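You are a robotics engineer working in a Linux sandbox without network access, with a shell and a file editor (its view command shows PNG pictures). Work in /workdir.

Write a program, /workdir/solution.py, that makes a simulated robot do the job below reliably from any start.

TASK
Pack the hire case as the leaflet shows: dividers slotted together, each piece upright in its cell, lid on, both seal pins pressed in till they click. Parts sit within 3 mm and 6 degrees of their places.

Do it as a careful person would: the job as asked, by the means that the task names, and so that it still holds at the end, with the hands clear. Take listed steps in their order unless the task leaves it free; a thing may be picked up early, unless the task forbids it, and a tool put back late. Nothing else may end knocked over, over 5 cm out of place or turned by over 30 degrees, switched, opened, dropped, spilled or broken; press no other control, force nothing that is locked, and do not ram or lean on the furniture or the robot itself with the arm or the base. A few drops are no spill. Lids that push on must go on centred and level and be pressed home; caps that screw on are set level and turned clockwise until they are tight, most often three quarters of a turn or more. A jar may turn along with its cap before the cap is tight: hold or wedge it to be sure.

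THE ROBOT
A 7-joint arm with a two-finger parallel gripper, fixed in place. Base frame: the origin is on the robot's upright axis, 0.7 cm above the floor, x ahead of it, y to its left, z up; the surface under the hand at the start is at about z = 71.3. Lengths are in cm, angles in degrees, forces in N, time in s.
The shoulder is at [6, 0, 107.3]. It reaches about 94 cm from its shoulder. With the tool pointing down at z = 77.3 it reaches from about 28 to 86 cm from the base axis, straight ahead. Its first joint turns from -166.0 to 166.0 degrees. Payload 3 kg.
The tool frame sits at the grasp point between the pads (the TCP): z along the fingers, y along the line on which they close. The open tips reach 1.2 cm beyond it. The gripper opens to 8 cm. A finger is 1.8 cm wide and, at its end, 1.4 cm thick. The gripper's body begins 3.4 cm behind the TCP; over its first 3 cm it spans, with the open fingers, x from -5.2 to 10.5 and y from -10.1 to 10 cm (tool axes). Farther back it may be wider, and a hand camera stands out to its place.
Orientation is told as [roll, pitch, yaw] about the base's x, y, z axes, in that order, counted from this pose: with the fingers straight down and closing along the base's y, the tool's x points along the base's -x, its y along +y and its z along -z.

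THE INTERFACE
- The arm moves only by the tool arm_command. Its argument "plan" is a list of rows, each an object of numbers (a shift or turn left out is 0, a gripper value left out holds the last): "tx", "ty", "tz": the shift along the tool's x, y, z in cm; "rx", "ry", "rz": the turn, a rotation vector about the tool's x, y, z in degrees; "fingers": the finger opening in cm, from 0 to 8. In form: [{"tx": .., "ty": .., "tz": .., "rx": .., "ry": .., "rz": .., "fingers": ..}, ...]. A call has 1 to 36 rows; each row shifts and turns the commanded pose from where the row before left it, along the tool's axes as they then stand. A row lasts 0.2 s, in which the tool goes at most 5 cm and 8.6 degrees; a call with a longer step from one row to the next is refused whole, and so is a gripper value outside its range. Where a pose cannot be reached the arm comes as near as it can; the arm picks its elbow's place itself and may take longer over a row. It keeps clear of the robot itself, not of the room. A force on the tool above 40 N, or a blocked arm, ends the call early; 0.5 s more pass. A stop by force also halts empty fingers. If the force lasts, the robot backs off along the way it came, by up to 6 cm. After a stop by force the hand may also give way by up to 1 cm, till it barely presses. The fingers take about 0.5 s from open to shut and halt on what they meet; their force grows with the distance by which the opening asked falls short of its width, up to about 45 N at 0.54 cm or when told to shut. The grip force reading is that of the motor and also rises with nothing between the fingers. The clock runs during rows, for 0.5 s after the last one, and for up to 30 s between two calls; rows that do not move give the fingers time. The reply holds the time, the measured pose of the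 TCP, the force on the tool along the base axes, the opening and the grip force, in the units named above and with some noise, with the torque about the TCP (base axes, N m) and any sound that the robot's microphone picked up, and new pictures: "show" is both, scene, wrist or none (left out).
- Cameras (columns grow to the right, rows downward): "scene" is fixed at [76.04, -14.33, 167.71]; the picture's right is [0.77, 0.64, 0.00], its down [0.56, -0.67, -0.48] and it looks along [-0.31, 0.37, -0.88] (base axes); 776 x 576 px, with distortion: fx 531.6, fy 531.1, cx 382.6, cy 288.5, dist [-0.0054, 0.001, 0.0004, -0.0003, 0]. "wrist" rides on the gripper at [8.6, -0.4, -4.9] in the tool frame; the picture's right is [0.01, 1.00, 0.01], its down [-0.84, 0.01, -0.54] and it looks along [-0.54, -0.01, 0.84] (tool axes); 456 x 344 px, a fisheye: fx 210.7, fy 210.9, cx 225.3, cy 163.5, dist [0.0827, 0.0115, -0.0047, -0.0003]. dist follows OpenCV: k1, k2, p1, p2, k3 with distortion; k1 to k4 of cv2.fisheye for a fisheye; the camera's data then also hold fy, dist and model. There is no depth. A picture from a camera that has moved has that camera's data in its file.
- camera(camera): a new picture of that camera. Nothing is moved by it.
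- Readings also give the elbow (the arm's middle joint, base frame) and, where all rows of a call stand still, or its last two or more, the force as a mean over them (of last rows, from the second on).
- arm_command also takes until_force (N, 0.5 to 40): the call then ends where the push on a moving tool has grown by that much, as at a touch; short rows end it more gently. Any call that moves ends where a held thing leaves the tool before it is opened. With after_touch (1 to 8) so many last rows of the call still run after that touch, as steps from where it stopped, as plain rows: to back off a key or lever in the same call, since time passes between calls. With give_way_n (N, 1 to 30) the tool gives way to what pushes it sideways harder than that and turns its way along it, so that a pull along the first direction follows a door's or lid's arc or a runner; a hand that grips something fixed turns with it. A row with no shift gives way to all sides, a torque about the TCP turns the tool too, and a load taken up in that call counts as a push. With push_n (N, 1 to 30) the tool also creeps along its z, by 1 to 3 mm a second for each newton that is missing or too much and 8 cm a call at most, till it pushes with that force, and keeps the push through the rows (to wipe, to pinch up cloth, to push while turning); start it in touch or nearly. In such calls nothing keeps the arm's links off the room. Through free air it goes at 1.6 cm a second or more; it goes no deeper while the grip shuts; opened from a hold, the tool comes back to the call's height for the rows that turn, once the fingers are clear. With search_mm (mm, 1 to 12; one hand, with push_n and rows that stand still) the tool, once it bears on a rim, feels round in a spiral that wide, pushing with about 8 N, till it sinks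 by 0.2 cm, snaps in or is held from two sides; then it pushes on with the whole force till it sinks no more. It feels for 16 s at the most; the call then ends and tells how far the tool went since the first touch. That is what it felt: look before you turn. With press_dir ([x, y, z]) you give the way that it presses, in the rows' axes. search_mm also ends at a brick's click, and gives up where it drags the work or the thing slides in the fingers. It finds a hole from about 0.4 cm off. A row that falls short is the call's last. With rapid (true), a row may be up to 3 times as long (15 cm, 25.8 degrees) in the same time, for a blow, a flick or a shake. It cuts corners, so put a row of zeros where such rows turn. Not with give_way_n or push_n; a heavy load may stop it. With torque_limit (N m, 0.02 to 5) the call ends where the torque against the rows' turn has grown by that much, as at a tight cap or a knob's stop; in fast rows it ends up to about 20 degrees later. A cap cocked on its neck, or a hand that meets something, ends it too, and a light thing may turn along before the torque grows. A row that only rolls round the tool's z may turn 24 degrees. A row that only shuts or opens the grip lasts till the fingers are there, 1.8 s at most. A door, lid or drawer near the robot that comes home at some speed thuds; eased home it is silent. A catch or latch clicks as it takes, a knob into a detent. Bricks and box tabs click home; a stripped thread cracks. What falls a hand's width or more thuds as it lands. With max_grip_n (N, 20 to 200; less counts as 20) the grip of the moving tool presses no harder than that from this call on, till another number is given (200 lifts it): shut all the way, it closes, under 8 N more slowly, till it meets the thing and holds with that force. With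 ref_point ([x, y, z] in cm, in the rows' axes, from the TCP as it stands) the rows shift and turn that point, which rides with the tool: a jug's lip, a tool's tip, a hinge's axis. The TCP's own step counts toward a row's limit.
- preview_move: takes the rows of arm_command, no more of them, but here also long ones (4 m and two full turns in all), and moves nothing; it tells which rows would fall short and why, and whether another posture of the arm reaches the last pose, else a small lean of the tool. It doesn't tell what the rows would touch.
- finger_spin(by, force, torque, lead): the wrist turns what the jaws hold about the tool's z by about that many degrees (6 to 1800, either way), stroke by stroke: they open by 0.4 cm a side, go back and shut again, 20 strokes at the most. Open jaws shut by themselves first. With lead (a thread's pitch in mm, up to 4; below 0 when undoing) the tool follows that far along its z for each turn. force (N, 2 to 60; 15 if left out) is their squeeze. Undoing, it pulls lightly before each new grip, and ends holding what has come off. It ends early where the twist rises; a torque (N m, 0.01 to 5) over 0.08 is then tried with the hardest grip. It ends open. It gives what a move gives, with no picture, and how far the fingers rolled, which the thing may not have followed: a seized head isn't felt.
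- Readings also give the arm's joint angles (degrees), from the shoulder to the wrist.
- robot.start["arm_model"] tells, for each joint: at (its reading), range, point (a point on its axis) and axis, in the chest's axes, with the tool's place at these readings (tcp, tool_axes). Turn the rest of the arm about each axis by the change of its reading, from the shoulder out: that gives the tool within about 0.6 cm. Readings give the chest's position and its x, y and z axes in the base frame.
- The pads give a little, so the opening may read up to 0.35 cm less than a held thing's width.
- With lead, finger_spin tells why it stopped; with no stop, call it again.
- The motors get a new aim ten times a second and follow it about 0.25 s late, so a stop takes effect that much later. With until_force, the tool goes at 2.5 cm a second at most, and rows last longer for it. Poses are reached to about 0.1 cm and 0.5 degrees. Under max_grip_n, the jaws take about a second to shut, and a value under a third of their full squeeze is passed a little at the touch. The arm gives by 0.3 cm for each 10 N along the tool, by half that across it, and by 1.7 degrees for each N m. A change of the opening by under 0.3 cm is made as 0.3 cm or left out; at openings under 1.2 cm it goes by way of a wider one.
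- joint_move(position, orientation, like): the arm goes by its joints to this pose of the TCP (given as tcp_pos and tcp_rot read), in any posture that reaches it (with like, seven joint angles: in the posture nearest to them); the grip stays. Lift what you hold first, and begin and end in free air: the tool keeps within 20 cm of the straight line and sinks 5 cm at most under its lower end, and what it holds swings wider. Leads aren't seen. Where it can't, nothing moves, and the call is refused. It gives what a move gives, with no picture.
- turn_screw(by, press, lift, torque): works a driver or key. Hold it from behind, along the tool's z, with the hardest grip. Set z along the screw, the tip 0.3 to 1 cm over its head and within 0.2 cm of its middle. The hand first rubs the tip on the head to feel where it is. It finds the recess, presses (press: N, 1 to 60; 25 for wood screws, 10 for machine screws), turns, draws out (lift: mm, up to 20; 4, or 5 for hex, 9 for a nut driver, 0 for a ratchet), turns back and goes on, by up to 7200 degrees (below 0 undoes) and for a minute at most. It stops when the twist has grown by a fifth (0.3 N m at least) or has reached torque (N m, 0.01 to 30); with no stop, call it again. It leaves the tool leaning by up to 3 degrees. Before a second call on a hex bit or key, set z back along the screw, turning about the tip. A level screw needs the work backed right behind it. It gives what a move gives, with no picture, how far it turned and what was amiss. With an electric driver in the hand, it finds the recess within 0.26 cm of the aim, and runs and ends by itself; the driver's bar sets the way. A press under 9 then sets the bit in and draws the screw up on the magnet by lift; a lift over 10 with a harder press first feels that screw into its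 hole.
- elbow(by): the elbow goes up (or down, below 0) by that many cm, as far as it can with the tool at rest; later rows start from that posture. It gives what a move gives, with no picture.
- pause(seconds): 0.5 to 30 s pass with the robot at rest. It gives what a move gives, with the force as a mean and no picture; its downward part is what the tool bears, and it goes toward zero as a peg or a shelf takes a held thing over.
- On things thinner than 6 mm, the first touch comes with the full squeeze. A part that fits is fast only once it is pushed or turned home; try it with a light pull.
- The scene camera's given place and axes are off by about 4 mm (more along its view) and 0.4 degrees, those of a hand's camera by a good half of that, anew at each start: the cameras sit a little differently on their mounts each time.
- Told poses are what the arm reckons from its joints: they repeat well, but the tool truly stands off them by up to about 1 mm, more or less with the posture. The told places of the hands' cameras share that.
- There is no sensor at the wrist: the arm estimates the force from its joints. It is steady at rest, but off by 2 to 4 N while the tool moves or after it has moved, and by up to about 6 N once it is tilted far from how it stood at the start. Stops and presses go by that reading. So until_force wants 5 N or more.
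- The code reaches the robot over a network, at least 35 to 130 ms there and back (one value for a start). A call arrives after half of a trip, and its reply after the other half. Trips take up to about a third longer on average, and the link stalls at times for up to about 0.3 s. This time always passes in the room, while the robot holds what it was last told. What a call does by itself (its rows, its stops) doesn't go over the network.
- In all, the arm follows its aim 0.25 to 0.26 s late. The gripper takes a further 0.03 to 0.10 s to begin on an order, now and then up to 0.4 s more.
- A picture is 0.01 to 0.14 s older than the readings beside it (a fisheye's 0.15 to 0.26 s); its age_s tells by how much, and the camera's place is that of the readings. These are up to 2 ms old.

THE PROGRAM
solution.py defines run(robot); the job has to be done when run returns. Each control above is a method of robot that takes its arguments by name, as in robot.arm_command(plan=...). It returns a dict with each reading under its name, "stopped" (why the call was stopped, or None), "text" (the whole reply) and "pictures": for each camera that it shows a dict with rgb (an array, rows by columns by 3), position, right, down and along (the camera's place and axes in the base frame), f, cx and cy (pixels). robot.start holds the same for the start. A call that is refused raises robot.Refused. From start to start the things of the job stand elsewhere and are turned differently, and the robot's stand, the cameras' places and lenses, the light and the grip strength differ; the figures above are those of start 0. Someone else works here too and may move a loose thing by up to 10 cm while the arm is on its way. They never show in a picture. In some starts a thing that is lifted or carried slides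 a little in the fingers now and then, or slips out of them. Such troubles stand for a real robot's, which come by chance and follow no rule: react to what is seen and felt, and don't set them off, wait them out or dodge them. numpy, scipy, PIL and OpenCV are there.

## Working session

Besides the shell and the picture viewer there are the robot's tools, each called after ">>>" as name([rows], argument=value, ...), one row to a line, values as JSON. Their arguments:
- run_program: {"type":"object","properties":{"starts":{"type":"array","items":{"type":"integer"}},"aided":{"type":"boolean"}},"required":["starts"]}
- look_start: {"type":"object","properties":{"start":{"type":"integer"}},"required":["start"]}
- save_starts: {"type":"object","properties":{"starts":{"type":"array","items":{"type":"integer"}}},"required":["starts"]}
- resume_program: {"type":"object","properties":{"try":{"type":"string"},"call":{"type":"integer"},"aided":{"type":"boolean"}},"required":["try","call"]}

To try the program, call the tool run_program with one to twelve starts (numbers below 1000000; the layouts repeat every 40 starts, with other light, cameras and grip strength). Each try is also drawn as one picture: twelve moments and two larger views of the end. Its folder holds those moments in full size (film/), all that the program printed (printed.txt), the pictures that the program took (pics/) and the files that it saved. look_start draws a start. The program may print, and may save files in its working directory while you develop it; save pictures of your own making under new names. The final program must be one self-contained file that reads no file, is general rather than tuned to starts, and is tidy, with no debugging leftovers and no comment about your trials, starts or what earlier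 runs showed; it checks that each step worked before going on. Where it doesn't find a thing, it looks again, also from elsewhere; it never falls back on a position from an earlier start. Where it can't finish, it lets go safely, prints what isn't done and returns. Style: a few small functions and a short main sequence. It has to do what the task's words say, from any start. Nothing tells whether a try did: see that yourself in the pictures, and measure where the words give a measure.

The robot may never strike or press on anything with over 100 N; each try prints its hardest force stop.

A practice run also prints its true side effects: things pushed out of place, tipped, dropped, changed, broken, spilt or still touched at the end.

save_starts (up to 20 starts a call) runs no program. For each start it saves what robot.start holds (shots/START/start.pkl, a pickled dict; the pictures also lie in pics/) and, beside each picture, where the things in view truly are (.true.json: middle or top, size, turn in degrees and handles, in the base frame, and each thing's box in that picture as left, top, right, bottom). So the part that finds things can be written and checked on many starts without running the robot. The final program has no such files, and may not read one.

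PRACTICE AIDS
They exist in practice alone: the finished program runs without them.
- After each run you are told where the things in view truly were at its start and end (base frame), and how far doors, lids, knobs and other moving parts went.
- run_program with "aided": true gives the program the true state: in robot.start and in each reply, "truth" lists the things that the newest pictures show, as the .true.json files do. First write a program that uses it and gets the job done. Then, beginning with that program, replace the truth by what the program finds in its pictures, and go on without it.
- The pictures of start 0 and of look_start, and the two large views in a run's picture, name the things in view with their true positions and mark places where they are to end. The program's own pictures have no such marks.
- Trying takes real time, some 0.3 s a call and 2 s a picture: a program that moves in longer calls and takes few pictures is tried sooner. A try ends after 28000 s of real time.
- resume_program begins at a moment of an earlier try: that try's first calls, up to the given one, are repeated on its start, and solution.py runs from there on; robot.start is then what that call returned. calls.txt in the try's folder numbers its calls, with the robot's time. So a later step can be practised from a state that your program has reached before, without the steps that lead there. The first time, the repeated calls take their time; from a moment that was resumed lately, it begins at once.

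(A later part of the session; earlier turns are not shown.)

View /workdir/runs/081_start234/film.png

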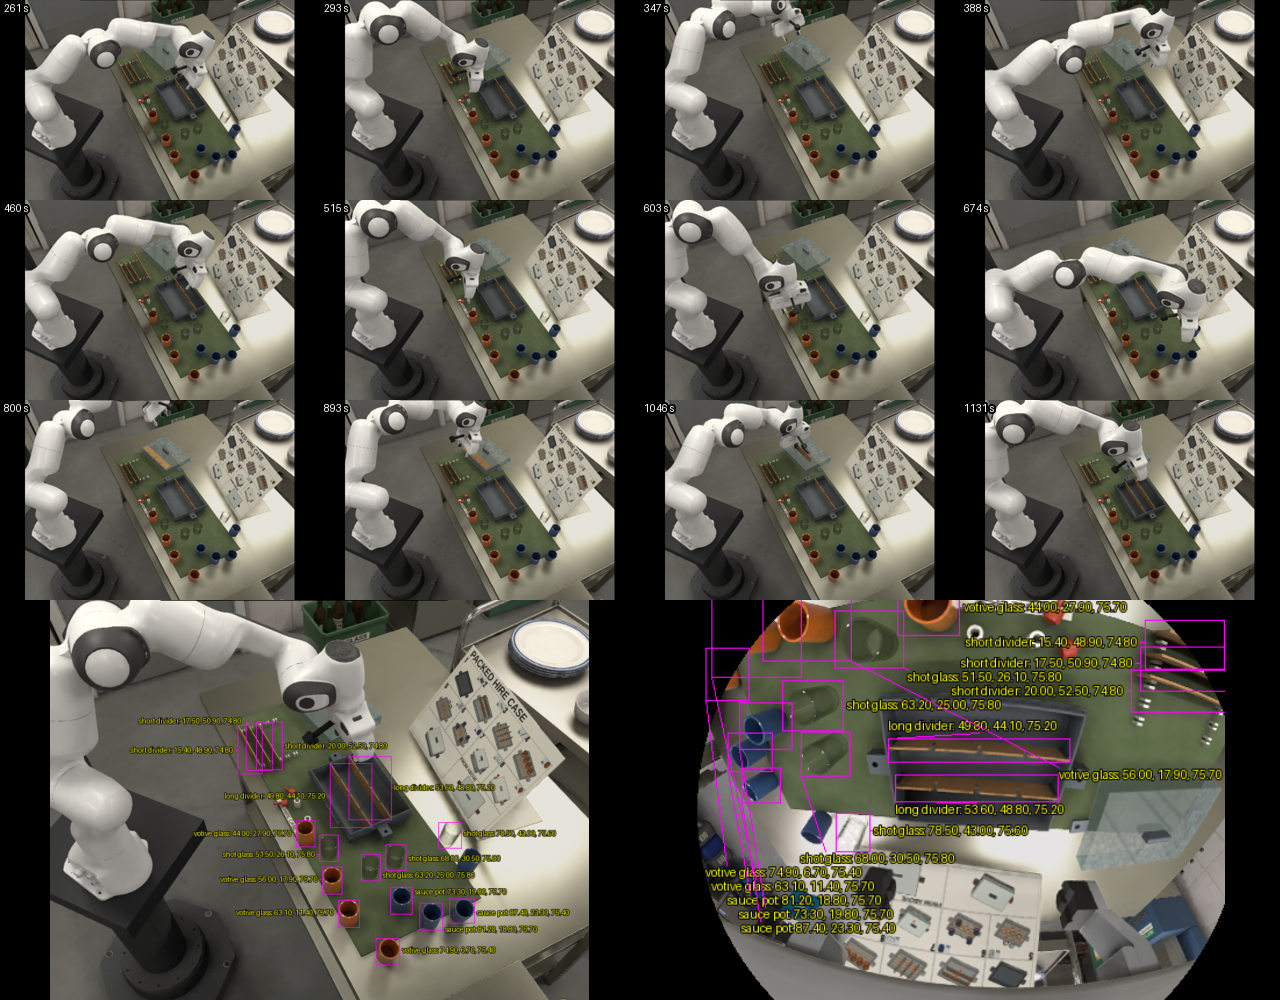

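```bash
cd /workdir && cat src/e_bench.py && cat src/z_main.py && cat src/f_case.py
```

```text
# ---------------------------------------------------------------- keeping clear of things

TRAVEL_HEIGHT = 15.0
DETOUR = 20.0       # the cost of a grasp that only serves to move a thing to where it can be taken

# In the mat's frame: the middle of its clips for the dividers, its two tubes, and a fence past the table's ends.
STORE = np.array([-27.6, -9.9, 0.0])
TUBES = np.vstack([ring(0.85, z, 16) + [x, -12.0, 0] for x in (-3.03, 3.73) for z in (0.6, 1.2, 1.8, 2.45)])
FENCE = np.array([(side * x, y, z) for side, x, y, z in
                  product((1, -1), range(57, 79, 3), range(-36, 45, 3), range(1, 20, 3)) if x == 57 or z == 19])


@dataclass
class Grasp:
    frame: Pose         # the thing's pose
    grip: Pose          # the tool's pose in that frame
    width: float
    slack: float        # by how much the fingers open wider
    cost: float = 0.0
    thing: object = None

    @property
    def pose(self):
        return self.frame @ self.grip

    @property
    def opening(self):
        return self.width + self.slack


def hand_boxes(opening):
    """The hand as boxes in the tool's frame, by their ranges in x, y and z; the fingers' come first."""
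    inner = opening / 2
    finger = [(0.9, FINGER_THICKNESS, (-0.5, TIP)), (1.0, 1.8, (-1.2, -0.5)),
              (1.1, 2.3, (-2, -1.2)), (1.1, 2.7, (-3.7, -2))]
    boxes = [[(-half, half), sorted([side * inner, side * (inner + thick)]), zs]
             for half, thick, zs in finger for side in (-1, 1)]
    return np.array(boxes + [[(-2.2, 2.2), (-10.1, 10.1), (-5, -3.6)], [(-3.2, 3.2), (-10.1, 10.1), (-11, -5)],
                             [(-5.3, 11.4), (-2.5, 2.5), (-11, -5.1)], [(-5.5, 5.5), (-5.5, 5.5), (-28, -11)]])


def wrist_gap(pose, cloud, ground):
    """How far the wrist and the forearm's end beside it stay off the points and the ground, wherever the elbow is."""
    along, centres = pose.R[:, 2], []
    for aside in (-18, 18):
        axle = unit(np.cross(forearm(pose, aside)[:, 0], along))
        joint = pose.p - WRIST_BEHIND * along - WRIST_ASIDE * np.cross(along, axle)
        centres += [joint, joint + 11.5 * axle]
    return min(norm(cloud - centre).min(initial=centre[2] - ground) - 5.5 for centre in centres)


def gaps(pose, opening, cloud, ground):
    """How far each finger and the hand's body, which is given extra room, stay off the points and the ground."""
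    boxes = hand_boxes(opening)
    points = pose.local(cloud[norm(cloud - pose([0, 0, -8])) < 23])
    out = np.abs(points[:, None] - boxes.mean(2)) - np.ptp(boxes, axis=2) / 2
    lowest = pose.p[2] + np.sum(np.min(boxes * pose.R[2, :, None], 2), 1)
    free = np.minimum(np.min(norm(out.clip(0)) + out.max(2).clip(None, 0), 0, initial=9.0), 4 * (lowest - ground))
    return np.array([free[:8:2].min(), free[1:8:2].min(), min(free[8:].min() - 0.3, wrist_gap(pose, cloud, ground))])


def block_cloud(x, y, z, rows=1.25):
    """Points on the sides and the top of a block that stands round the origin."""
    xs, ys = (np.linspace(-half, half, int(half / 0.3) + 2) for half in (x, y))
    top = grid(xs, ys, z)
    border = np.vstack([top[0], top[-1], top[:, 0], top[:, -1]])
    return np.vstack([top[::2, ::2].reshape(-1, 3)] + [border - drop * Z for drop in np.arange(0, z, rows)])


def cup_cloud(cup, scale):
    height = cup.kind.height
    rings = [ring(CUP_RADIUS, z, 24) for z in np.linspace(0.5, height, 5)] + [ring(1.0, height, 6)]
    return cup.pose(scale * np.vstack(rings))


class Bench:
    """What is known of the things on the table, and the moves that keep clear of them."""

    def __init__(self, robot):
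        self.arm = Arm(robot)
        self.scale = 1.0
        self.mat = self.case = self.leaflet = self.lid = None
        self.dividers, self.cups, self.pins = [], [], []        # the loose ones
        self.packed = set()                     # the kinds and cells of the cups in the case
        self.without_glass = []                 # views of the case before clear glass has come near it
        self.case_stirred = False               # whether a fallen cup was fetched from among the packed ones
        self.held = None                        # the grasp of what is in the hand
        self.tried = []                         # the places and tool poses chosen since the last part was packed
        self.last_trouble = "a part isn't seen in its place"

    @property
    def store(self):
        return self.mat @ Pose(self.scale * STORE)

    def obstacles(self, but=None):
        scale = self.scale
        parts = [self.store(scale * (block_cloud(0.5, 5.8, CLIP_HEIGHT) + x * X)) for x in (CLIP_X, -CLIP_X)]
        parts += [self.mat(FENCE), self.mat(scale * TUBES)]
        parts += [pin(solid) for pin in self.pins for solid in pin_solids(scale)]
        if self.case:
            parts += [self.case(scale * block_cloud(*size)) for size in (RIM, LEDGE, LUG)]
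        if self.lid:
            parts += [self.lid(scale * block_cloud(*size)) for size in (LID, HANDLE, (*LUG[:2], TAB_THICKNESS))]
        if self.leaflet:
            width, height = LEAFLET_SIZE
            parts += [self.leaflet(grid(np.arange(-1.5, width + 2) - width / 2, np.arange(height), 0.3).reshape(-1, 3))]
        parts += [d.pose(scale * block_cloud(d.length / 2, WALL / 2, DIVIDER_HEIGHT, 0.32 if d.fallen else 1.25))
                  for d in self.dividers if d is not but]
        cups = self.cups + [Cup(kind, self.at(x, y, FLOOR)) for kind, x, y in self.packed]
        return np.vstack(parts + [cup_cloud(cup, scale) for cup in cups if cup is not but])

    def ground(self, point, margin=0.0):
        """The point below this one on the lid or the mat, both widened by the margin, or on the table."""
        if self.lid:
            (x, y, z), size = self.lid.local(point), self.scale * LID
            if outside(x, y, size) < margin and z > size[2] - 0.5:
                return self.lid([x, y, size[2]])
        return on_ground(point, self.mat, self.scale, margin)

    def at(self, x, y, z=0.0, yaw=0.0):
        """A pose that is given in the case's frame and in nominal lengths."""
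        return self.case.nudged([*self.scale * np.array([x, y, z]), 0, 0, yaw])

    def route(self, pose, lowest=TRAVEL_HEIGHT):
        """The lowest way to the pose on which the hand stays clear."""
        cloud = self.obstacles()
        cloud = cloud[cloud[:, 2] > self.mat.p[2] + lowest - 7]
        for height in self.mat.p[2] + lowest + np.array([0, 5, 10, 16]):
            poses = self.arm.route(pose, height)
            if all(gaps(step, 8, cloud, 0).min() > 1 for step in poses if step.p[2] > height - 0.1):
                break
        return poses

    def unwind(self):
        """Takes the hand up into the open, as far as the joints allow, and gives the arm its usual posture there."""
        in_the_open = from_polar([outward(self.mat.p), 42, self.mat.p[2] + 35, 0, 0, 0])
        for _ in range(6):
            before = self.arm.pose
            with suppress(OutOfReach):
                self.arm.follow(self.arm.route(in_the_open, self.mat.p[2] + 26))
                break
            if norm(before.step_to(self.arm.pose)) < 0.3:
                break
        self.arm.unwind(in_the_open)
        print("  unwound", self.arm.reply["joint angles"])  #D

    def go(self, pose, fingers=None, lowest=TRAVEL_HEIGHT, show="none"):
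        rest = [pose] * 2 * (show != "none")
        try:
            self.arm.follow(self.route(pose, lowest) + rest, fingers, show)
        except OutOfReach:
            self.unwind()
            self.arm.follow(self.route(pose, lowest) + rest, fingers, show)

    def look_from(self, pose, fingers=None):
        if self.arm.is_wound_up(pose) and not self.held:
            self.unwind()
        self.go(pose, fingers, show="wrist")
        self.arm.trim()
        return self.arm.view()

    def look_at(self, target, distance, yaw=0, slant=4):
        """A view of the target, with the fingers out of the way; the yaw counts from the arm's heading."""
        cloud, fingers = self.obstacles(), None if self.held else 8
        for pose in self.arm.vantages(target, distance, yaw, slant):
            if strain(pose) < 1.2 and gaps(pose, 8, cloud, self.mat.p[2] + 7).min() > 2:
                return self.look_from(pose, fingers)
        return self.look_from(at_ease(Pose(target + 28 * Z, hand(outward(target)))), fingers)

    def look_along(self, frame, distance, slant=4, period=360):
        """A view of a frame's origin with the camera facing along its x or, with a period of 180, against it."""
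        middle = np.mean(YAW_RANGE)
        return self.look_at(frame.p, distance, wrap(frame.yaw - outward(frame.p) - middle, period) + middle, slant)

    def free_spots(self, cloud):
        """Level frames on the mat with room round them, turned every way, and how unhandy each is."""
        for spot in self.mat(self.scale * grid(np.arange(-28, 37, 4), np.arange(-11, 12, 3.6))).reshape(-1, 3):
            room = norm(flat(cloud - spot)).min()
            for yaw in range(0, 360 * (room > 4), 30):
                yield Pose(spot, turn(yaw * Z) @ self.mat.R), 10 / room + abs(norm(flat(spot - SHOULDER)) - 48) / 15

    def choose(self, grasps, room, least=0.05, but=None):
        """The cheapest grasp in reach with the least gap round the hand; less than room counts against it."""
        def effort(grasp):
            pose = grasp.pose
            earlier = [old for place, old in self.tried if norm(place - grasp.frame.p) < 1]
            repeats = sum(norm(pose.p - old.p) + 3 * np.abs(pose.R - old.R).max() < 1 for old in earlier)
            return grasp.cost + strain(pose) + 6 * len(earlier) + 4 * repeats ** 2

        cloud, rated = self.obstacles(but), []
        for cost, grasp in sorted(((effort(grasp), grasp) for grasp in grasps), key=lambda pair: pair[0]):
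            if cost == np.inf or len(rated) >= 12 and cost > rated[11][0]:
                break
            tips = grasp.pose([[0, side * (grasp.opening + FINGER_THICKNESS) / 2, TIP] for side in (1, -1)])
            free = gaps(grasp.pose, grasp.opening, cloud, max(self.ground(tip, 1.3)[2] for tip in tips))
            if free[:2].min() > least and free[2] > 0.05:
                cost += 3 * np.sum(np.maximum(1 - free / room, 0) ** 2)
                rated = sorted(rated + [(cost, grasp)], key=lambda pair: pair[0])
        for _, grasp in rated[:12]:
            if self.arm.can_follow(self.route(grasp.pose)):
                self.tried.append((grasp.frame.p, grasp.pose))
                return grasp
        raise NoRoom("the hand has no room")

    def above(self, pose, height=TRAVEL_HEIGHT):
        return at_ease(pose.shifted((self.mat.p[2] + height - pose.p[2]) * Z))

    def lower(self, pose):
        """Feels its way down to the pose, making up for the arm's lag on the last stretch."""
        arm = self.arm
        if not arm.feel(pose.shifted(2 * Z)):
            return False
        return arm.feel(pose.shifted(0.7 * flat(arm.aim.p - arm.pose.p)), step=0.3)

    def reach(self, pose):
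        if not self.lower(pose) and self.arm.pose.p[2] > pose.p[2] + 0.35:
            raise Trouble("something is in the hand's way")

    def skim(self, depth):
        """Goes deeper, but stays just clear of what the fingertips meet."""
        if depth > 0 and self.arm.sink(depth):
            self.arm.shift(0.17 * Z)

    def take(self, grasp):
        """Goes down on a thing from above and closes on it."""
        self.reach(grasp.pose)
        self.close(grasp)

    def close(self, grasp):
        """Closes on a thing. Where the fingers meet anything else, the hand gives way and lets go at once."""
        arm, self.held = self.arm, grasp
        with suppress(Trouble):
            arm.close_on(grasp.width)
        if arm.reply["stopped"] or not self.holding() or arm.opening > 1.1 * grasp.width + 0.15:
            print("  missed", arm.opening, arm.reply["stopped"], arm.force)  #D
            arm.shift(arm.pose.p - arm.aim.p)
            self.release(grasp.slack)
            raise Trouble("the fingers missed")
        error = grasp.pose.inverse() @ arm.pose
        kept = Pose(error.p * [1, 0, 1], turn(turn_vector(error.R) * Y))    # the pads square up the rest
        self.held = replace(grasp, grip=grasp.grip @ kept)

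    def draw_in(self, size):
        """Brings a thing that was taken at the mat's edge in over the mat, as far as there is room, and rights it."""
        frame, cloud = self.held.frame, self.obstacles()
        if not -1.8 < past_mat(frame.p, self.mat, self.scale) < 4.5:
            return
        axes = turn(swing(frame.R[:, 2], Z) * is_upright(frame)) @ frame.R
        steps = [step for step in grid(*[np.arange(-6, 7)] * 2, MAT_THICKNESS).reshape(-1, 3)
                 if all(norm(flat(cloud - frame.p - share * step)).min() > size + 0.4 for share in (0.4, 0.7, 1))]
        costs = [max(past_mat(frame.p + step, self.mat, self.scale) + 2.2, 0) + norm(step) / 5 for step in steps]
        with suppress(NoRoom):
            self.held = self.choose([replace(self.held, frame=Pose(frame.p + step, axes), cost=cost)
                                     for step, cost in zip(steps, costs)], 1.0)
            print("  drawn in", self.case.R.T @ (self.held.frame.p - frame.p))  #D
            self.arm.feel(self.arm.aim.shifted(1.4 * Z))
            self.arm.feel(self.held.pose.shifted(0.8 * Z))

    def lift(self):
        """Raises what was taken, but lets go of it where it is caught on something."""
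        if not self.arm.feel(within_reach(self.arm.aim.shifted(3 * Z)), 13):
            self.release(self.held.slack)
            raise Trouble("a part is caught")

    def holding(self):
        return self.arm.opening > squeeze(self.held.width) + 0.1 and "left the tool" not in self.arm.reply["text"]

    def load(self):
        """The pose of the thing in the hand."""
        return self.arm.pose @ self.held.grip.inverse()

    def set_down(self, place, gap=0.4, force=6, beyond=0.8):
        """Lowers the thing in the hand until it rests. Returns how far over its place that is."""
        if self.lower((place @ self.held.grip).shifted(gap * Z)):
            self.arm.sink(gap + beyond, force, 0.15)
        print("  down", place.local(self.load().p), turn_vector(place.R.T @ self.load().R), self.arm.opening)  #D
        return self.load().p[2] - place.p[2]

    def seat(self, place, tolerance):
        """Lowers the thing in the hand into a close fit, trying a little to each side. Returns whether it went in."""
        for aside in (0 * X, X, -X, Y, -Y, X + Y, X - Y, Y - X, -X - Y):
            if self.set_down(place @ Pose(0.2 * aside), gap=1.6, force=12, beyond=0.2) < tolerance:
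                return True
            self.arm.shift(1.5 * Z)
        return False

    def release(self, slack=1.2):
        width, self.held = max(self.held.width, self.arm.opening), None
        self.arm.grip(width + min(slack, 0.4), width + slack)
        self.arm.shift(3 * Z)

    def put_back(self):
        """Rests the thing in the hand at its grasp's frame."""
        self.go(self.above(self.held.pose, 12))
        self.set_down(self.held.frame, 1.2)

    def regrip(self):
        """Takes the thing in the hand afresh, in case it has slid or turned in the fingers."""
        self.put_back()
        self.arm.grip(self.held.width + 0.5)
        self.arm.feel(self.held.pose, step=0.3)
        self.close(self.held)
        self.lift()

    def let_go(self):
        """Puts down what is still in the hand, and raises the hand."""
        if self.held and self.holding() and norm(self.arm.pose.p - self.held.pose.p) > 0.5:
            self.put_back()
        if self.held:
            self.release(self.held.slack)
        self.go(self.above(self.arm.aim, max(TRAVEL_HEIGHT, self.arm.aim.p[2] - self.mat.p[2])))

    def put_aside(self, then):
        """Sets the thing in the hand down where there is room for one of the next grasps, in their frame's attitude."""
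        def hindrance(pose):
            return min(strain(pose), 10) + 10 * (gaps(pose, held.opening, cloud, self.mat.p[2])[2] < 0.1)

        held, cloud = replace(self.held, slack=1.6), self.obstacles()
        places = [(spot @ then[0].frame, cost) for spot, cost in self.free_spots(cloud)]
        places = [(at, cost + hindrance(at @ held.grip)) for at, cost in places]
        grasps = [replace(grasp, frame=at, cost=grasp.cost + cost) for at, cost in places for grasp in then]
        place = self.choose(grasps, 2).frame
        self.tried.pop()
        turns = {by: Pose(place.p, turn(by * Z) @ place.R) for by in range(-180, 180, 15)}
        self.held = self.choose([replace(held, frame=at, cost=abs(by) / 15) for by, at in turns.items()], 0.1, -1)
        print("  aside", self.case.local(self.held.frame.p), polar(self.held.pose).round())  #D
        place = self.held.frame
        self.lift()
        self.let_go()
        return place

    def press(self, spot, proud, force):
        """Presses a thing that stands proud down to the spot with shut fingers. Returns what is left, and any sound."""
        arm = self.arm
        home = min((spot @ Pose(TIP * Z, hand(yaw)) for yaw in (0, 180)), key=strain)
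        self.go(home.shifted((proud + 4) * Z), fingers=0)
        self.lower(home.shifted((proud + 0.6) * Z))
        arm.sink(proud + 2, force, 0.15)
        left, sound = arm.pose.p[2] - home.p[2], str(arm.reply.get("heard"))
        print("  pressed", home.local(arm.pose.p), sound)  #D
        arm.shift(4 * Z)
        return left, sound

    def track_case(self, views):
        """Updates the case's pose; where the views don't show it at its place, looks for it from higher up."""
        model = case_model(self.scale)
        fit = refine(views, self.case, model, (0.3, 0.3, 0, 0, 0, 1), (5, 3, 2))
        if norm(fit.pose.p - self.case.p) > 0.12 or fit.support < 0.6: print("  track", self.case.local(fit.pose.p), round(fit.pose.yaw - self.case.yaw, 2), round(fit.support, 2))  #D
        if fit.support < 0.55:
            views = [self.look_at(self.case.p, 36), self.look_at(self.case.p, 28, 90)]
            fit = best_fit(views, [self.case, spot_case(views, self.case)], model, (1, 1, 0, 0, 0, 3), (8, 5, 3, 2))
            print("  track again", self.case.local(fit.pose.p), round(fit.pose.yaw - self.case.yaw, 2), round(fit.support, 2))  #D
        if fit.support < 0.4:
            raise Trouble("the case isn't to be seen")
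        self.case = fit.pose


# ---------------------------------------------------------------- the job

def persist(bench, bring, is_in, *place, tries=14):
    """Brings a part to its place until it is seen to be there. After trouble, it looks at everything afresh."""
    trouble = None
    for _ in range(tries):
        try:
            if trouble:
                bench.let_go()
            else:
                bring(bench, *place)
            if is_in(bench, *place):
                return bench.tried.clear()
            trouble = None
        except Trouble as error:
            print("TROUBLE", error)  #D
            trouble = bench.last_trouble = error
        bench.cups = []
    raise Trouble(bench.last_trouble)


def withdraw(bench):
    """Leaves the hand empty and clear of the work. What it can't put back, it sets down where it is."""
    for attempt in range(5):
        with suppress(Trouble):
            if attempt > 1 and bench.held and bench.arm.sink(bench.load().p[2] - bench.mat.p[2] + 2, 8, 0.5):
                bench.release()
            bench.let_go()
            return bench.go(bench.above(bench.arm.aim, 25))


def run(robot):
    bench = Bench(robot)
    steps = {"finding the parts": study_table, "dividers": pack_dividers, "pieces": pack_cups,
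             "lid": close_case, "seal pins": seal_case}
    try:
        for name, step in list(steps.items()):
            step(bench)
            del steps[name]
        print("The case is packed and sealed.")
    except Exception as trouble:
        print(_tb.format_exc()) if not isinstance(trouble, Trouble) else 0  #D
        print(f"Stopped because {trouble}. Not done: {', '.join(steps)}.")
    if bench.mat:
        withdraw(bench)


# ---------------------------------------------------------------- step 1: the table

MOUNT_DOUBT = (0.2, 0.2, 0.3, 0.3, 0.3, 0.3)


def locate_mat(bench):
    """Finds the mat in the scene camera's picture or, failing that, in views from the hand."""
    arm = bench.arm
    scene = View(arm.robot.camera(camera="scene")["pictures"]["scene"])
    views = [scene]
    for azimuth in (60, 20, -20, -60):
        bench.mat = spot_mat(views, ROUGH_WORK_HEIGHT)
        if bench.mat:
            return scene
        high = from_polar([azimuth, 50, ROUGH_WORK_HEIGHT + 40, 0, 0, 0])
        arm.follow(arm.route(high, high.p[2]) + [high] * 2, show="wrist")
        views.append(arm.view())
    raise Trouble("the mat isn't to be seen")


def fit_case(views, near):
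    """The case's pose and scale, or None. A good fit also sets the hand camera's mount right."""
    for rise in (0, 1.5, -1.5):
        guess = spot_case(views, near.shifted(rise * Z))
        fit = refine(views, guess, case_model(1), (1, 1, 2, 0, 0, 3, 0.04, *MOUNT_DOUBT), (8, 8, 5, 3, 2))
        print("case", fit.pose.p, fit.growth, fit.support, views[0].mount)  #D
        if fit.support > 0.6:
            return fit
        views[0].mount[:] = 0
    return None


def measure_case(bench):
    """Measures the case from all sides, and the mat and the leaflet with it. Returns the views of the case."""
    scene = locate_mat(bench)
    for aside in (0, -20, 10):
        views = [bench.look_at(bench.mat.p, 40, aside, 12)]
        rough = spot_case(views, bench.mat)
        behind = [scene, *views] + [bench.look_at(bench.mat([12 * side, 26, 8]), 40, 25 * side, 40) for side in (1, -1)]
        bench.leaflet = find_leaflet(behind, bench.mat)
        for distance, yaw, slant in ((27, -90, 5), (24, 0, 20), (27, 90, 5), (24, 170, 20)):
            views.append(bench.look_at(rough([0, 0, 4]), distance, yaw + aside, slant))
        if fit := fit_case(views, rough):
            bench.case, bench.scale = fit.pose, fit.growth
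            bench.mat = fit_mat(views, bench.mat, bench.case, bench.scale)
            bench.leaflet = find_leaflet(behind, bench.mat)
            return views + [bench.look_at(fit.pose([13 * side, 0, 4]), 15, -90 * side) for side in (-1, 1)]
        bench.mat = spot_mat([scene, *views], ROUGH_WORK_HEIGHT) or bench.mat
    raise Trouble("the case isn't to be seen")


def locate_lid(bench):
    """Looks for the lid where it was last, behind the dividers and on the case. Returns the views that show it."""
    spots = [bench.store([x, y, 0]) for x, y in ((-2, 18), (-10, 26), (6, 8))] + [bench.at(0, 0, LEDGE[2]).p]
    for spot in ([bench.lid.p] if bench.lid else []) + spots:
        views = [bench.look_at(spot + 4 * Z, distance, yaw) for distance, yaw in ((32, 70), (26, 0))]
        fit = find_lid(views, spot, bench.scale)
        print("lid", bench.case.local(fit.pose.p), round(wrap(fit.pose.yaw - bench.case.yaw, 180)), round(lean(fit.pose), 1), round(fit.support, 2))  #D
        if fit.support > 0.5:
            bench.lid = fit.pose
            return views
    raise Trouble("the lid isn't to be seen")


def feel_floor(bench):
    """Touches the case's floor. Returns how much higher it is than it looked."""
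    arm = bench.arm
    bench.go(Pose(bench.case([0, 0, 8]), hand(outward(bench.case.p))), fingers=0)
    if arm.sink(5.5, step=0.5) or not arm.sink(2.5, step=0.12):
        raise Trouble("the case's floor isn't where it seemed to be")
    rise = arm.pose.p[2] - TIP - FLOOR - bench.case.p[2]
    print("floor", rise, arm.reply["ft_force"])  #D
    arm.shift(7 * Z, 1.5)
    return rise


def study_table(bench):
    """Finds everything on the table, and sets the measures right by a touch once nothing can roll off."""
    views = measure_case(bench)
    survey_table(bench)
    secure_pins(bench)
    rise = feel_floor(bench) * Z
    doubt = (0.3, 0.3, 0, 0, 0, 1, 0.01, *MOUNT_DOUBT)
    fit = refine(views, bench.case.shifted(rise), case_model(bench.scale), doubt, (3, 2, 2))
    bench.case, bench.mat, bench.scale = fit.pose, bench.mat.shifted(rise), bench.scale * fit.growth
    print("case", bench.case.p, bench.scale, fit.support, bench.arm.mount, "mat", bench.case.local(bench.mat.p), "leaflet", bench.case.local(bench.leaflet.p))  #D
    _pk.dump((bench.case.p, bench.case.R, bench.scale, bench.arm.mount), open("cal.pkl", "wb")); _pk.dump((bench.mat.p, bench.mat.R, bench.leaflet.p, bench.leaflet.R), open("cal2.pkl", "wb"))  #D
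```

```bash
cd /workdir && cat src/d_parts.py && cat runs/080_start218/out.txt | tail -30
```

```text
# ---------------------------------------------------------------- finding dividers, lid and pins

LONG, SHORT, DIVIDER_HEIGHT = 23.4, 17.4, 3.85
CLIP_X, CLIP_HEIGHT = 7.0, 1.3
LID = np.array([12.62, 9.6, 3.75])
HANDLE = np.array([2.55, 0.6, 5.95])
TAB_THICKNESS, TAB_HOLE_RADIUS = 0.6, 0.5
HEAD_RADIUS, HEAD_HEIGHT, SHANK_RADIUS, SHANK_LENGTH = 1.03, 1.55, 0.39, 2.3


@dataclass(eq=False)
class Divider:
    length: float
    pose: Pose          # at the middle of its lower edge, with x along it
    fallen: bool = False


def divider_model(length, scale):
    x, z = scale * length / 2, scale * DIVIDER_HEIGHT
    top = edges_along([[-x, 0, z], [x, 0, z]], 0.5)
    ends = both_ends(edges_along([[x, -0.06, z], [x, 0.06, z]], 0.04))
    return lambda view, pose: [(top, stripe(TAN, WALL)), (ends, more(TAN))]


def divider_solid(length, scale):
    return scale * box_corners((-length / 2, length / 2), (-WALL / 2, WALL / 2), (0, DIVIDER_HEIGHT))


def face_points(length, scale, count=89):
    """Points spread evenly over a divider's face."""
    share = (np.arange(count) + 0.5) / count
    return scale * np.c_[length * (share - 0.5), 0 * share, DIVIDER_HEIGHT * (share * count * 0.618 % 1)]


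def brownness(view):
    """1 where the picture shows the dividers' board, -1 where it shows something else, 0 where it can't tell."""
    warmth = np.log(np.exp(view.colour) - 6) @ np.float32([1, -0.8, -0.2])
    warmth -= np.percentile(warmth[view.clear > 0], 60)
    return np.clip((warmth - 0.18) / 0.08, -1, 1) * (warmth < 0.9) * view.clear


def shows_board(views, divider, scale):
    """Whether the views show board all along a divider's face; its foot, which may be off the plumb, is left out."""
    quarters = divider.pose(face_points(divider.length, scale, 144) * [1, 1, 0.87] + 0.5 * Z).reshape(4, -1, 3)
    seen = np.hstack([sample(brownness(view), view.project(quarters)) for view in views])
    return np.all(np.sum(seen > 0.3, 1) > 0.72 * np.maximum(np.sum(np.abs(seen) > 0.3, 1), 36))


def streaks(view, points):
    """A plan view of thin, bright, brown lines."""
    tan, pixels = view.colour @ TAN, view.project(points)
    dimmed = np.minimum(tan, np.percentile(tan[view.clear > 0], 30) + cv2.blur(brownness(view), (3, 3)) + 1)
    image = cv2.GaussianBlur(sample(cv2.blur(dimmed, (3, 3)), pixels), (0, 0), 0.6)
    return np.ma.array(np.tanh(thin_lines(image) / 0.35), mask=~view.shows(pixels))


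def best_line(points, area):
    """The level line with the most points on it, as a pose."""
    bins = np.arange(-30, 30, 0.1)
    frames = [area.nudged([0, 0, 0, 0, 0, yaw]) for yaw in np.arange(-90, 90, 0.5)]
    votes = np.array([np.histogram(frame.local(points)[:, 1], len(bins), (-30.05, 29.95))[0] for frame in frames])
    row, column = np.unravel_index(ndimage.gaussian_filter1d(votes * 1.0, 1).argmax(), votes.shape)
    return frames[row].nudged([0, bins[column], 0, 0, 0, 0])


def find_dividers(views, area, xs, ys, scale, rests):
    """The upright dividers in a range round a pose, by their top edges. Either end rests at one of some heights."""
    points = area(grid(np.arange(*xs, 0.1), np.arange(*ys, 0.1), scale * DIVIDER_HEIGHT))
    image = np.ma.stack([streaks(view, points) for view in views]).mean(0).filled(0)
    bright = points[(image > 0.15) & (image > 1.2 * cv2.blur(image, (7, 7)))]
    seats = [((a + b) / 2, heading([2 * CLIP_X, a - b])) for a, b in product(rests, repeat=2)]
    for _ in range(8):
        line = best_line(bright, area)
        x, y, _ = line.local(bright).T
        run = np.sort(x[np.abs(y) < 0.2])
        run = max(np.split(run, np.nonzero(np.diff(run) > 1.3)[0] + 1), key=len)
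        bright = bright[np.abs(y) > 0.7]
        for length in (LONG, SHORT) * int(len(run) > 70 and np.ptp(run) > 0.7 * SHORT):
            middles = np.linspace(run[0] + scale * length / 2, run[-1] - scale * length / 2, 3)[[1, 0, 2]]
            guesses = [line.nudged([x, 0, z, 0, tilt, 0]) for z, tilt in seats for x in middles]
            fit = best_fit(views, guesses, divider_model(length, scale), (1, 0.3, 0, 0, 0, 1), (5, 3, 2))
            if fit.support > 0.48 and shows_board(views, Divider(length, fit.pose), scale):
                yield Divider(length, fit.pose)
                break


def unexplained(view, dividers, scale):
    """The brownness of a picture without the board that belongs to the known dividers."""
    brown, mask = brownness(view), np.ones_like(view.clear)
    for divider in dividers:
        for x in (np.arange(8) - 3.5) * divider.length / 8:
            view.blot(mask, divider.pose(divider_solid(divider.length / 8, scale) + scale * x * X))
    return np.minimum(brown, cv2.erode(mask, np.ones((7, 7))))


def spot_fallen(views, area, known, scale):
    """Roughly where a divider lies that isn't one of the known ones, or None."""
    def shape(x, y):
        out = outside(x, y, (scale * SHORT / 2, 1.0))
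        return np.where(out < 0, 1.0, -0.05 * (out < 2))

    points = grid(np.arange(-30, 15, 0.4), np.arange(-14, 36, 0.4), 3.0)
    images = [sample(unexplained(view, known, scale).clip(0), view.project(area(points))) for view in views]
    score, pose = match_shape(np.sort(images, 0)[-2], points, shape, 12, range(0, 180, 3))
    if score > 0.15: print("  stray score", round(float(score), 2))  #D
    return area @ pose if score > 0.25 else None


def slot_contrast(views, pose, length, scale):
    """How plainly the slots show: in a long divider's upper half, or in a short one's lower half."""
    xs, zs = ((-CELL, 0, CELL), np.arange(2.5, 3.6, 0.2)) if length == LONG else ((-3, 3), np.arange(0.3, 1.4, 0.2))
    points = pose(scale * grid(np.add.outer(xs, np.arange(-0.9, 1, 0.1)).ravel(), zs)[..., [0, 2, 1]])
    strips = [sample(view.colour, view.project(points)).reshape(len(zs), len(xs), -1, 3) for view in views]
    return np.sum(np.std(np.median(strips, 1), 2))


def fit_fallen(views, middle, known, scale):
    """The divider, in any attitude, that covers the most unexplained board and the least else, and lies low."""
    browns = [cv2.blur(unexplained(view, known, scale), (3, 3)) for view in views]
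    down = -scale * DIVIDER_HEIGHT / 2 * Z

    def attitudes(steps):
        return middle(steps[..., :3]), middle.R @ Rotation.from_euler("xyz", steps[..., 3:], degrees=True).as_matrix()

    def cover(length, steps):
        places, axes = attitudes(steps)
        points, total = places[:, None] + (face_points(length, scale) + down) @ axes.transpose(0, 2, 1), 0
        for view, brown in zip(views, browns):
            rays = (points - view.camera.p) @ axes
            areas = length * np.abs(rays) @ [0, DIVIDER_HEIGHT, WALL / 2] / norm(rays) ** 3
            total = total + np.sum(areas * sample(brown, view.project(points)), 1)
        return total * (1 - 0.03 * steps[:, 2])

    _, step, length = max(((*maximise(partial(cover, length), (2, 1.5, 1.5, 60, 2, 3), 3000, 20), length)
                           for length in (LONG, SHORT)), key=lambda found: found[0])
    pose = Pose(*attitudes(step))
    ways = [pose.nudged([0, 0, 0, roll, 0, 0]) @ Pose(down) for roll in (0, 180)]
    return Divider(length, max(ways, key=lambda way: slot_contrast(views, way, length, scale)), fallen=True)


def handle_solid():
    return np.vstack([rectangle(*HANDLE), rectangle(*HANDLE[:2], LID[2] + 0.1)])


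def lid_model(scale):
    top = scale * edges_along(rectangle(*LID), 1.0)
    tabs = scale * np.vstack([lug_edges(TAB_THICKNESS), hole_edges(TAB_HOLE_RADIUS, TAB_THICKNESS)[:, ::-1]])

    def model(view, pose):
        return [(top, differs), (silhouette(view, pose, [scale * handle_solid()], 0.35), differs),
                (unhidden(view, pose, tabs, [pose(scale * rectangle(*LID))]), more(LIGHT + BLUE))]
    return model


def edginess(views, points):
    """A plan view of the edges that the pictures agree on."""
    def feature(colours, shown):
        smooth = cv2.GaussianBlur(colours, (0, 0), 0.8)
        return np.tanh(norm(np.hypot(*np.gradient(smooth, axis=(0, 1)))) / 0.06)
    return plan_view(views, points, feature)


def find_lid(views, spot, scale):
    """The lid within 15 cm of a spot: a plain rectangle with the handle in its middle, maybe propped on something."""
    def shape(x, y):
        out, handle = outside(x, y, scale * LID), outside(x, y, scale * HANDLE)
        return np.select([handle < 0.3, handle < 1, out < -0.6, out < 0.3], [3.0, 0.0, -0.25, 1.0])

    points = spot + grid(*[np.arange(-26, 26, 0.25)] * 2, scale * LID[2])
    pose = match_shape(edginess(views, points), points, shape, 17, np.arange(0, 180, 2))[1]
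    pose, model, doubt = pose.shifted(-scale * LID[2] * Z), lid_model(scale), np.array([0.5, 0.5, 0.2, 1, 1, 2])
    level = refine(views, pose, model, doubt, (6, 4, 2, 2))
    if level.support > 0.6:
        return level
    propped = [pose.nudged([0, 0, z, *towards(yaw)[:2] * z * [6, 4], 0])
               for z, yaw in product((0.7, 1.5), range(0, 360, 90))]
    return best_fit(views, [level.pose] + propped, model, doubt, (6, 4, 2, 2))


def pin_solids(scale):
    """The pin's frame lies under its head, with z away from its tip."""
    head = [ring(HEAD_RADIUS), ring(HEAD_RADIUS, HEAD_HEIGHT - 0.24), ring(HEAD_RADIUS - 0.24, HEAD_HEIGHT)]
    shank = [ring(SHANK_RADIUS), ring(SHANK_RADIUS, 0.28 - SHANK_LENGTH), ring(0.2, -SHANK_LENGTH)]
    return [scale * np.vstack(head), scale * np.vstack(shank)]


def pin_model(scale):
    return lambda view, pose: [(silhouette(view, pose, pin_solids(scale), 0.2), more(RED))]


def head_model(scale):
    return lambda view, pose: [(silhouette(view, pose, pin_solids(scale)[:1], 0.2), more(RED))]


def red_spots(views, points):
    """The points of a level grid at which the pictures agree on something red, reddest first."""
    def redness(colours, shown):
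        return np.clip(colours @ RED - np.median(colours[shown] @ RED) - 0.15, 0, 0.6)

    image = cv2.GaussianBlur(plan_view(views, points, redness), (0, 0), 1.2)
    peaks = (image == ndimage.maximum_filter(image, 7)) & (image > 0.15)
    return points[peaks][np.argsort(-image[peaks])]


def fit_pin(views, below, uneven, scale):
    """The best fit of a pin with its head over the point. It lies, sloping on uneven ground, or stands on its head."""
    model = pin_model(scale)
    guesses = [lying(below + scale * Z - 0.6 * towards(yaw), yaw) for yaw in range(0, 360, 30)]
    lain = best_fit(views, guesses, model, (0.15 * uneven, 0.6, 0.6, 20, 10 * uneven), (6, 4, 2))
    on_head = refine(views, Pose(below + scale * HEAD_HEIGHT * Z, turn(180 * X)), model, (0.6, 0.6), (6, 4, 2))
    for fit in (lain, on_head):     # a small error in height isn't to count against the shape
        fit.support = max(fit.support, refine(views, fit.pose, model, (0.2, 0.2, 0.2), (4, 2)).support)
    return on_head if on_head.support > lain.support + 0.17 else lain
[29] pin [  5.7  -22.32   0.25] -81 94 0.53
[31] pin [  4.5  -23.18   0.58] -40 94 0.45
[43] pin [-7.83 14.33  0.42] 128 91 0.87
[45] lid [-27.98   2.51  -0.19] 0 0.2 0.81
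[50] store [-27.98   2.51  -0.19] [(23.4, -29.7, -8.9, 0.0), (23.4, -29.7, -11.5, 0.0), (17.4, -28.8, -14.1, 0.0), (17.4, -29.7, -16.6, 0.0), (17.4, -29.7, -19.1, 0.0)] 5
[52]   grasp [ 0.5  -0.02  0.6 ] [ 4. 63. 73.  5. -0.  0.] 2.4 1.6 4.0 relook [-0.    0.01 -0.01] 1.0
[56]   drawn in [-0.05 -2.    0.6 ]
[60]   aside [24.71 -4.56  0.98] [-32.  53.  74.  34.   1.  -0.]
[65]   down [ 0.01 -0.1   0.1 ] [ 0.01  0.   -0.01] 2.26
[70]   grasp [ 1.08  0.22 -0.23] [-5. 37. 74. 13. -4. 20.] 3.9 1.6 6.8 relook [0.   0.02 0.03] 0.73
[73]   missed 1.43 None [-1.7 -0.3 -0.3]
[80] pin [  4.32 -22.89   0.46] 178 80 0.38
[82] pin [  4.88 -22.57   0.61] -62 102 0.34
[84] pin [  2.68 -22.43   0.64] -5 81 0.36
[86] pin [  4.6  -22.57   0.32] -61 98 0.3
[89] pin [20.51  4.41  1.52] -2 180 0.68
[92] pin [  3.93 -22.97   0.28] -60 89 0.35
[94] pin [  4.53 -22.72   0.53] -99 96 0.43
[96] pin [ -4.13 -17.14   0.98] -118 90 0.94
[99] floor -0.09277092731301195 [-0.8, 0.0, 0.9]
[100] case [54.49 -3.99 72.24] 0.9763900774425591 0.9152838427947598 [ 0.23  0.09  0.29 -0.19 -0.03 -0.08] mat [-2.76 -4.35  0.  ] leaflet [-1.76 17.98 -0.51]
[103] pin [24.38 -4.58  0.98] 120 90 0.9
[105] pin [20.8   4.95  0.98] -132 90 0.51
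[107] pin [21.47  4.23  0.98] 138 90 0.44
[109] pin [31.38 13.81  0.38] 25 112 0.42
[112] pin [  3.48 -22.57   0.15] -60 64 0.55
[114] pin [  4.17 -22.3    0.13] -52 99 0.44
[116] pin [ -4.09 -17.14   0.98] -118 90 0.97
[116] Stopped because this test ends here. Not done: dividers, pieces, lid, seal pins.
cpu 28 calls 118 pics 87
```

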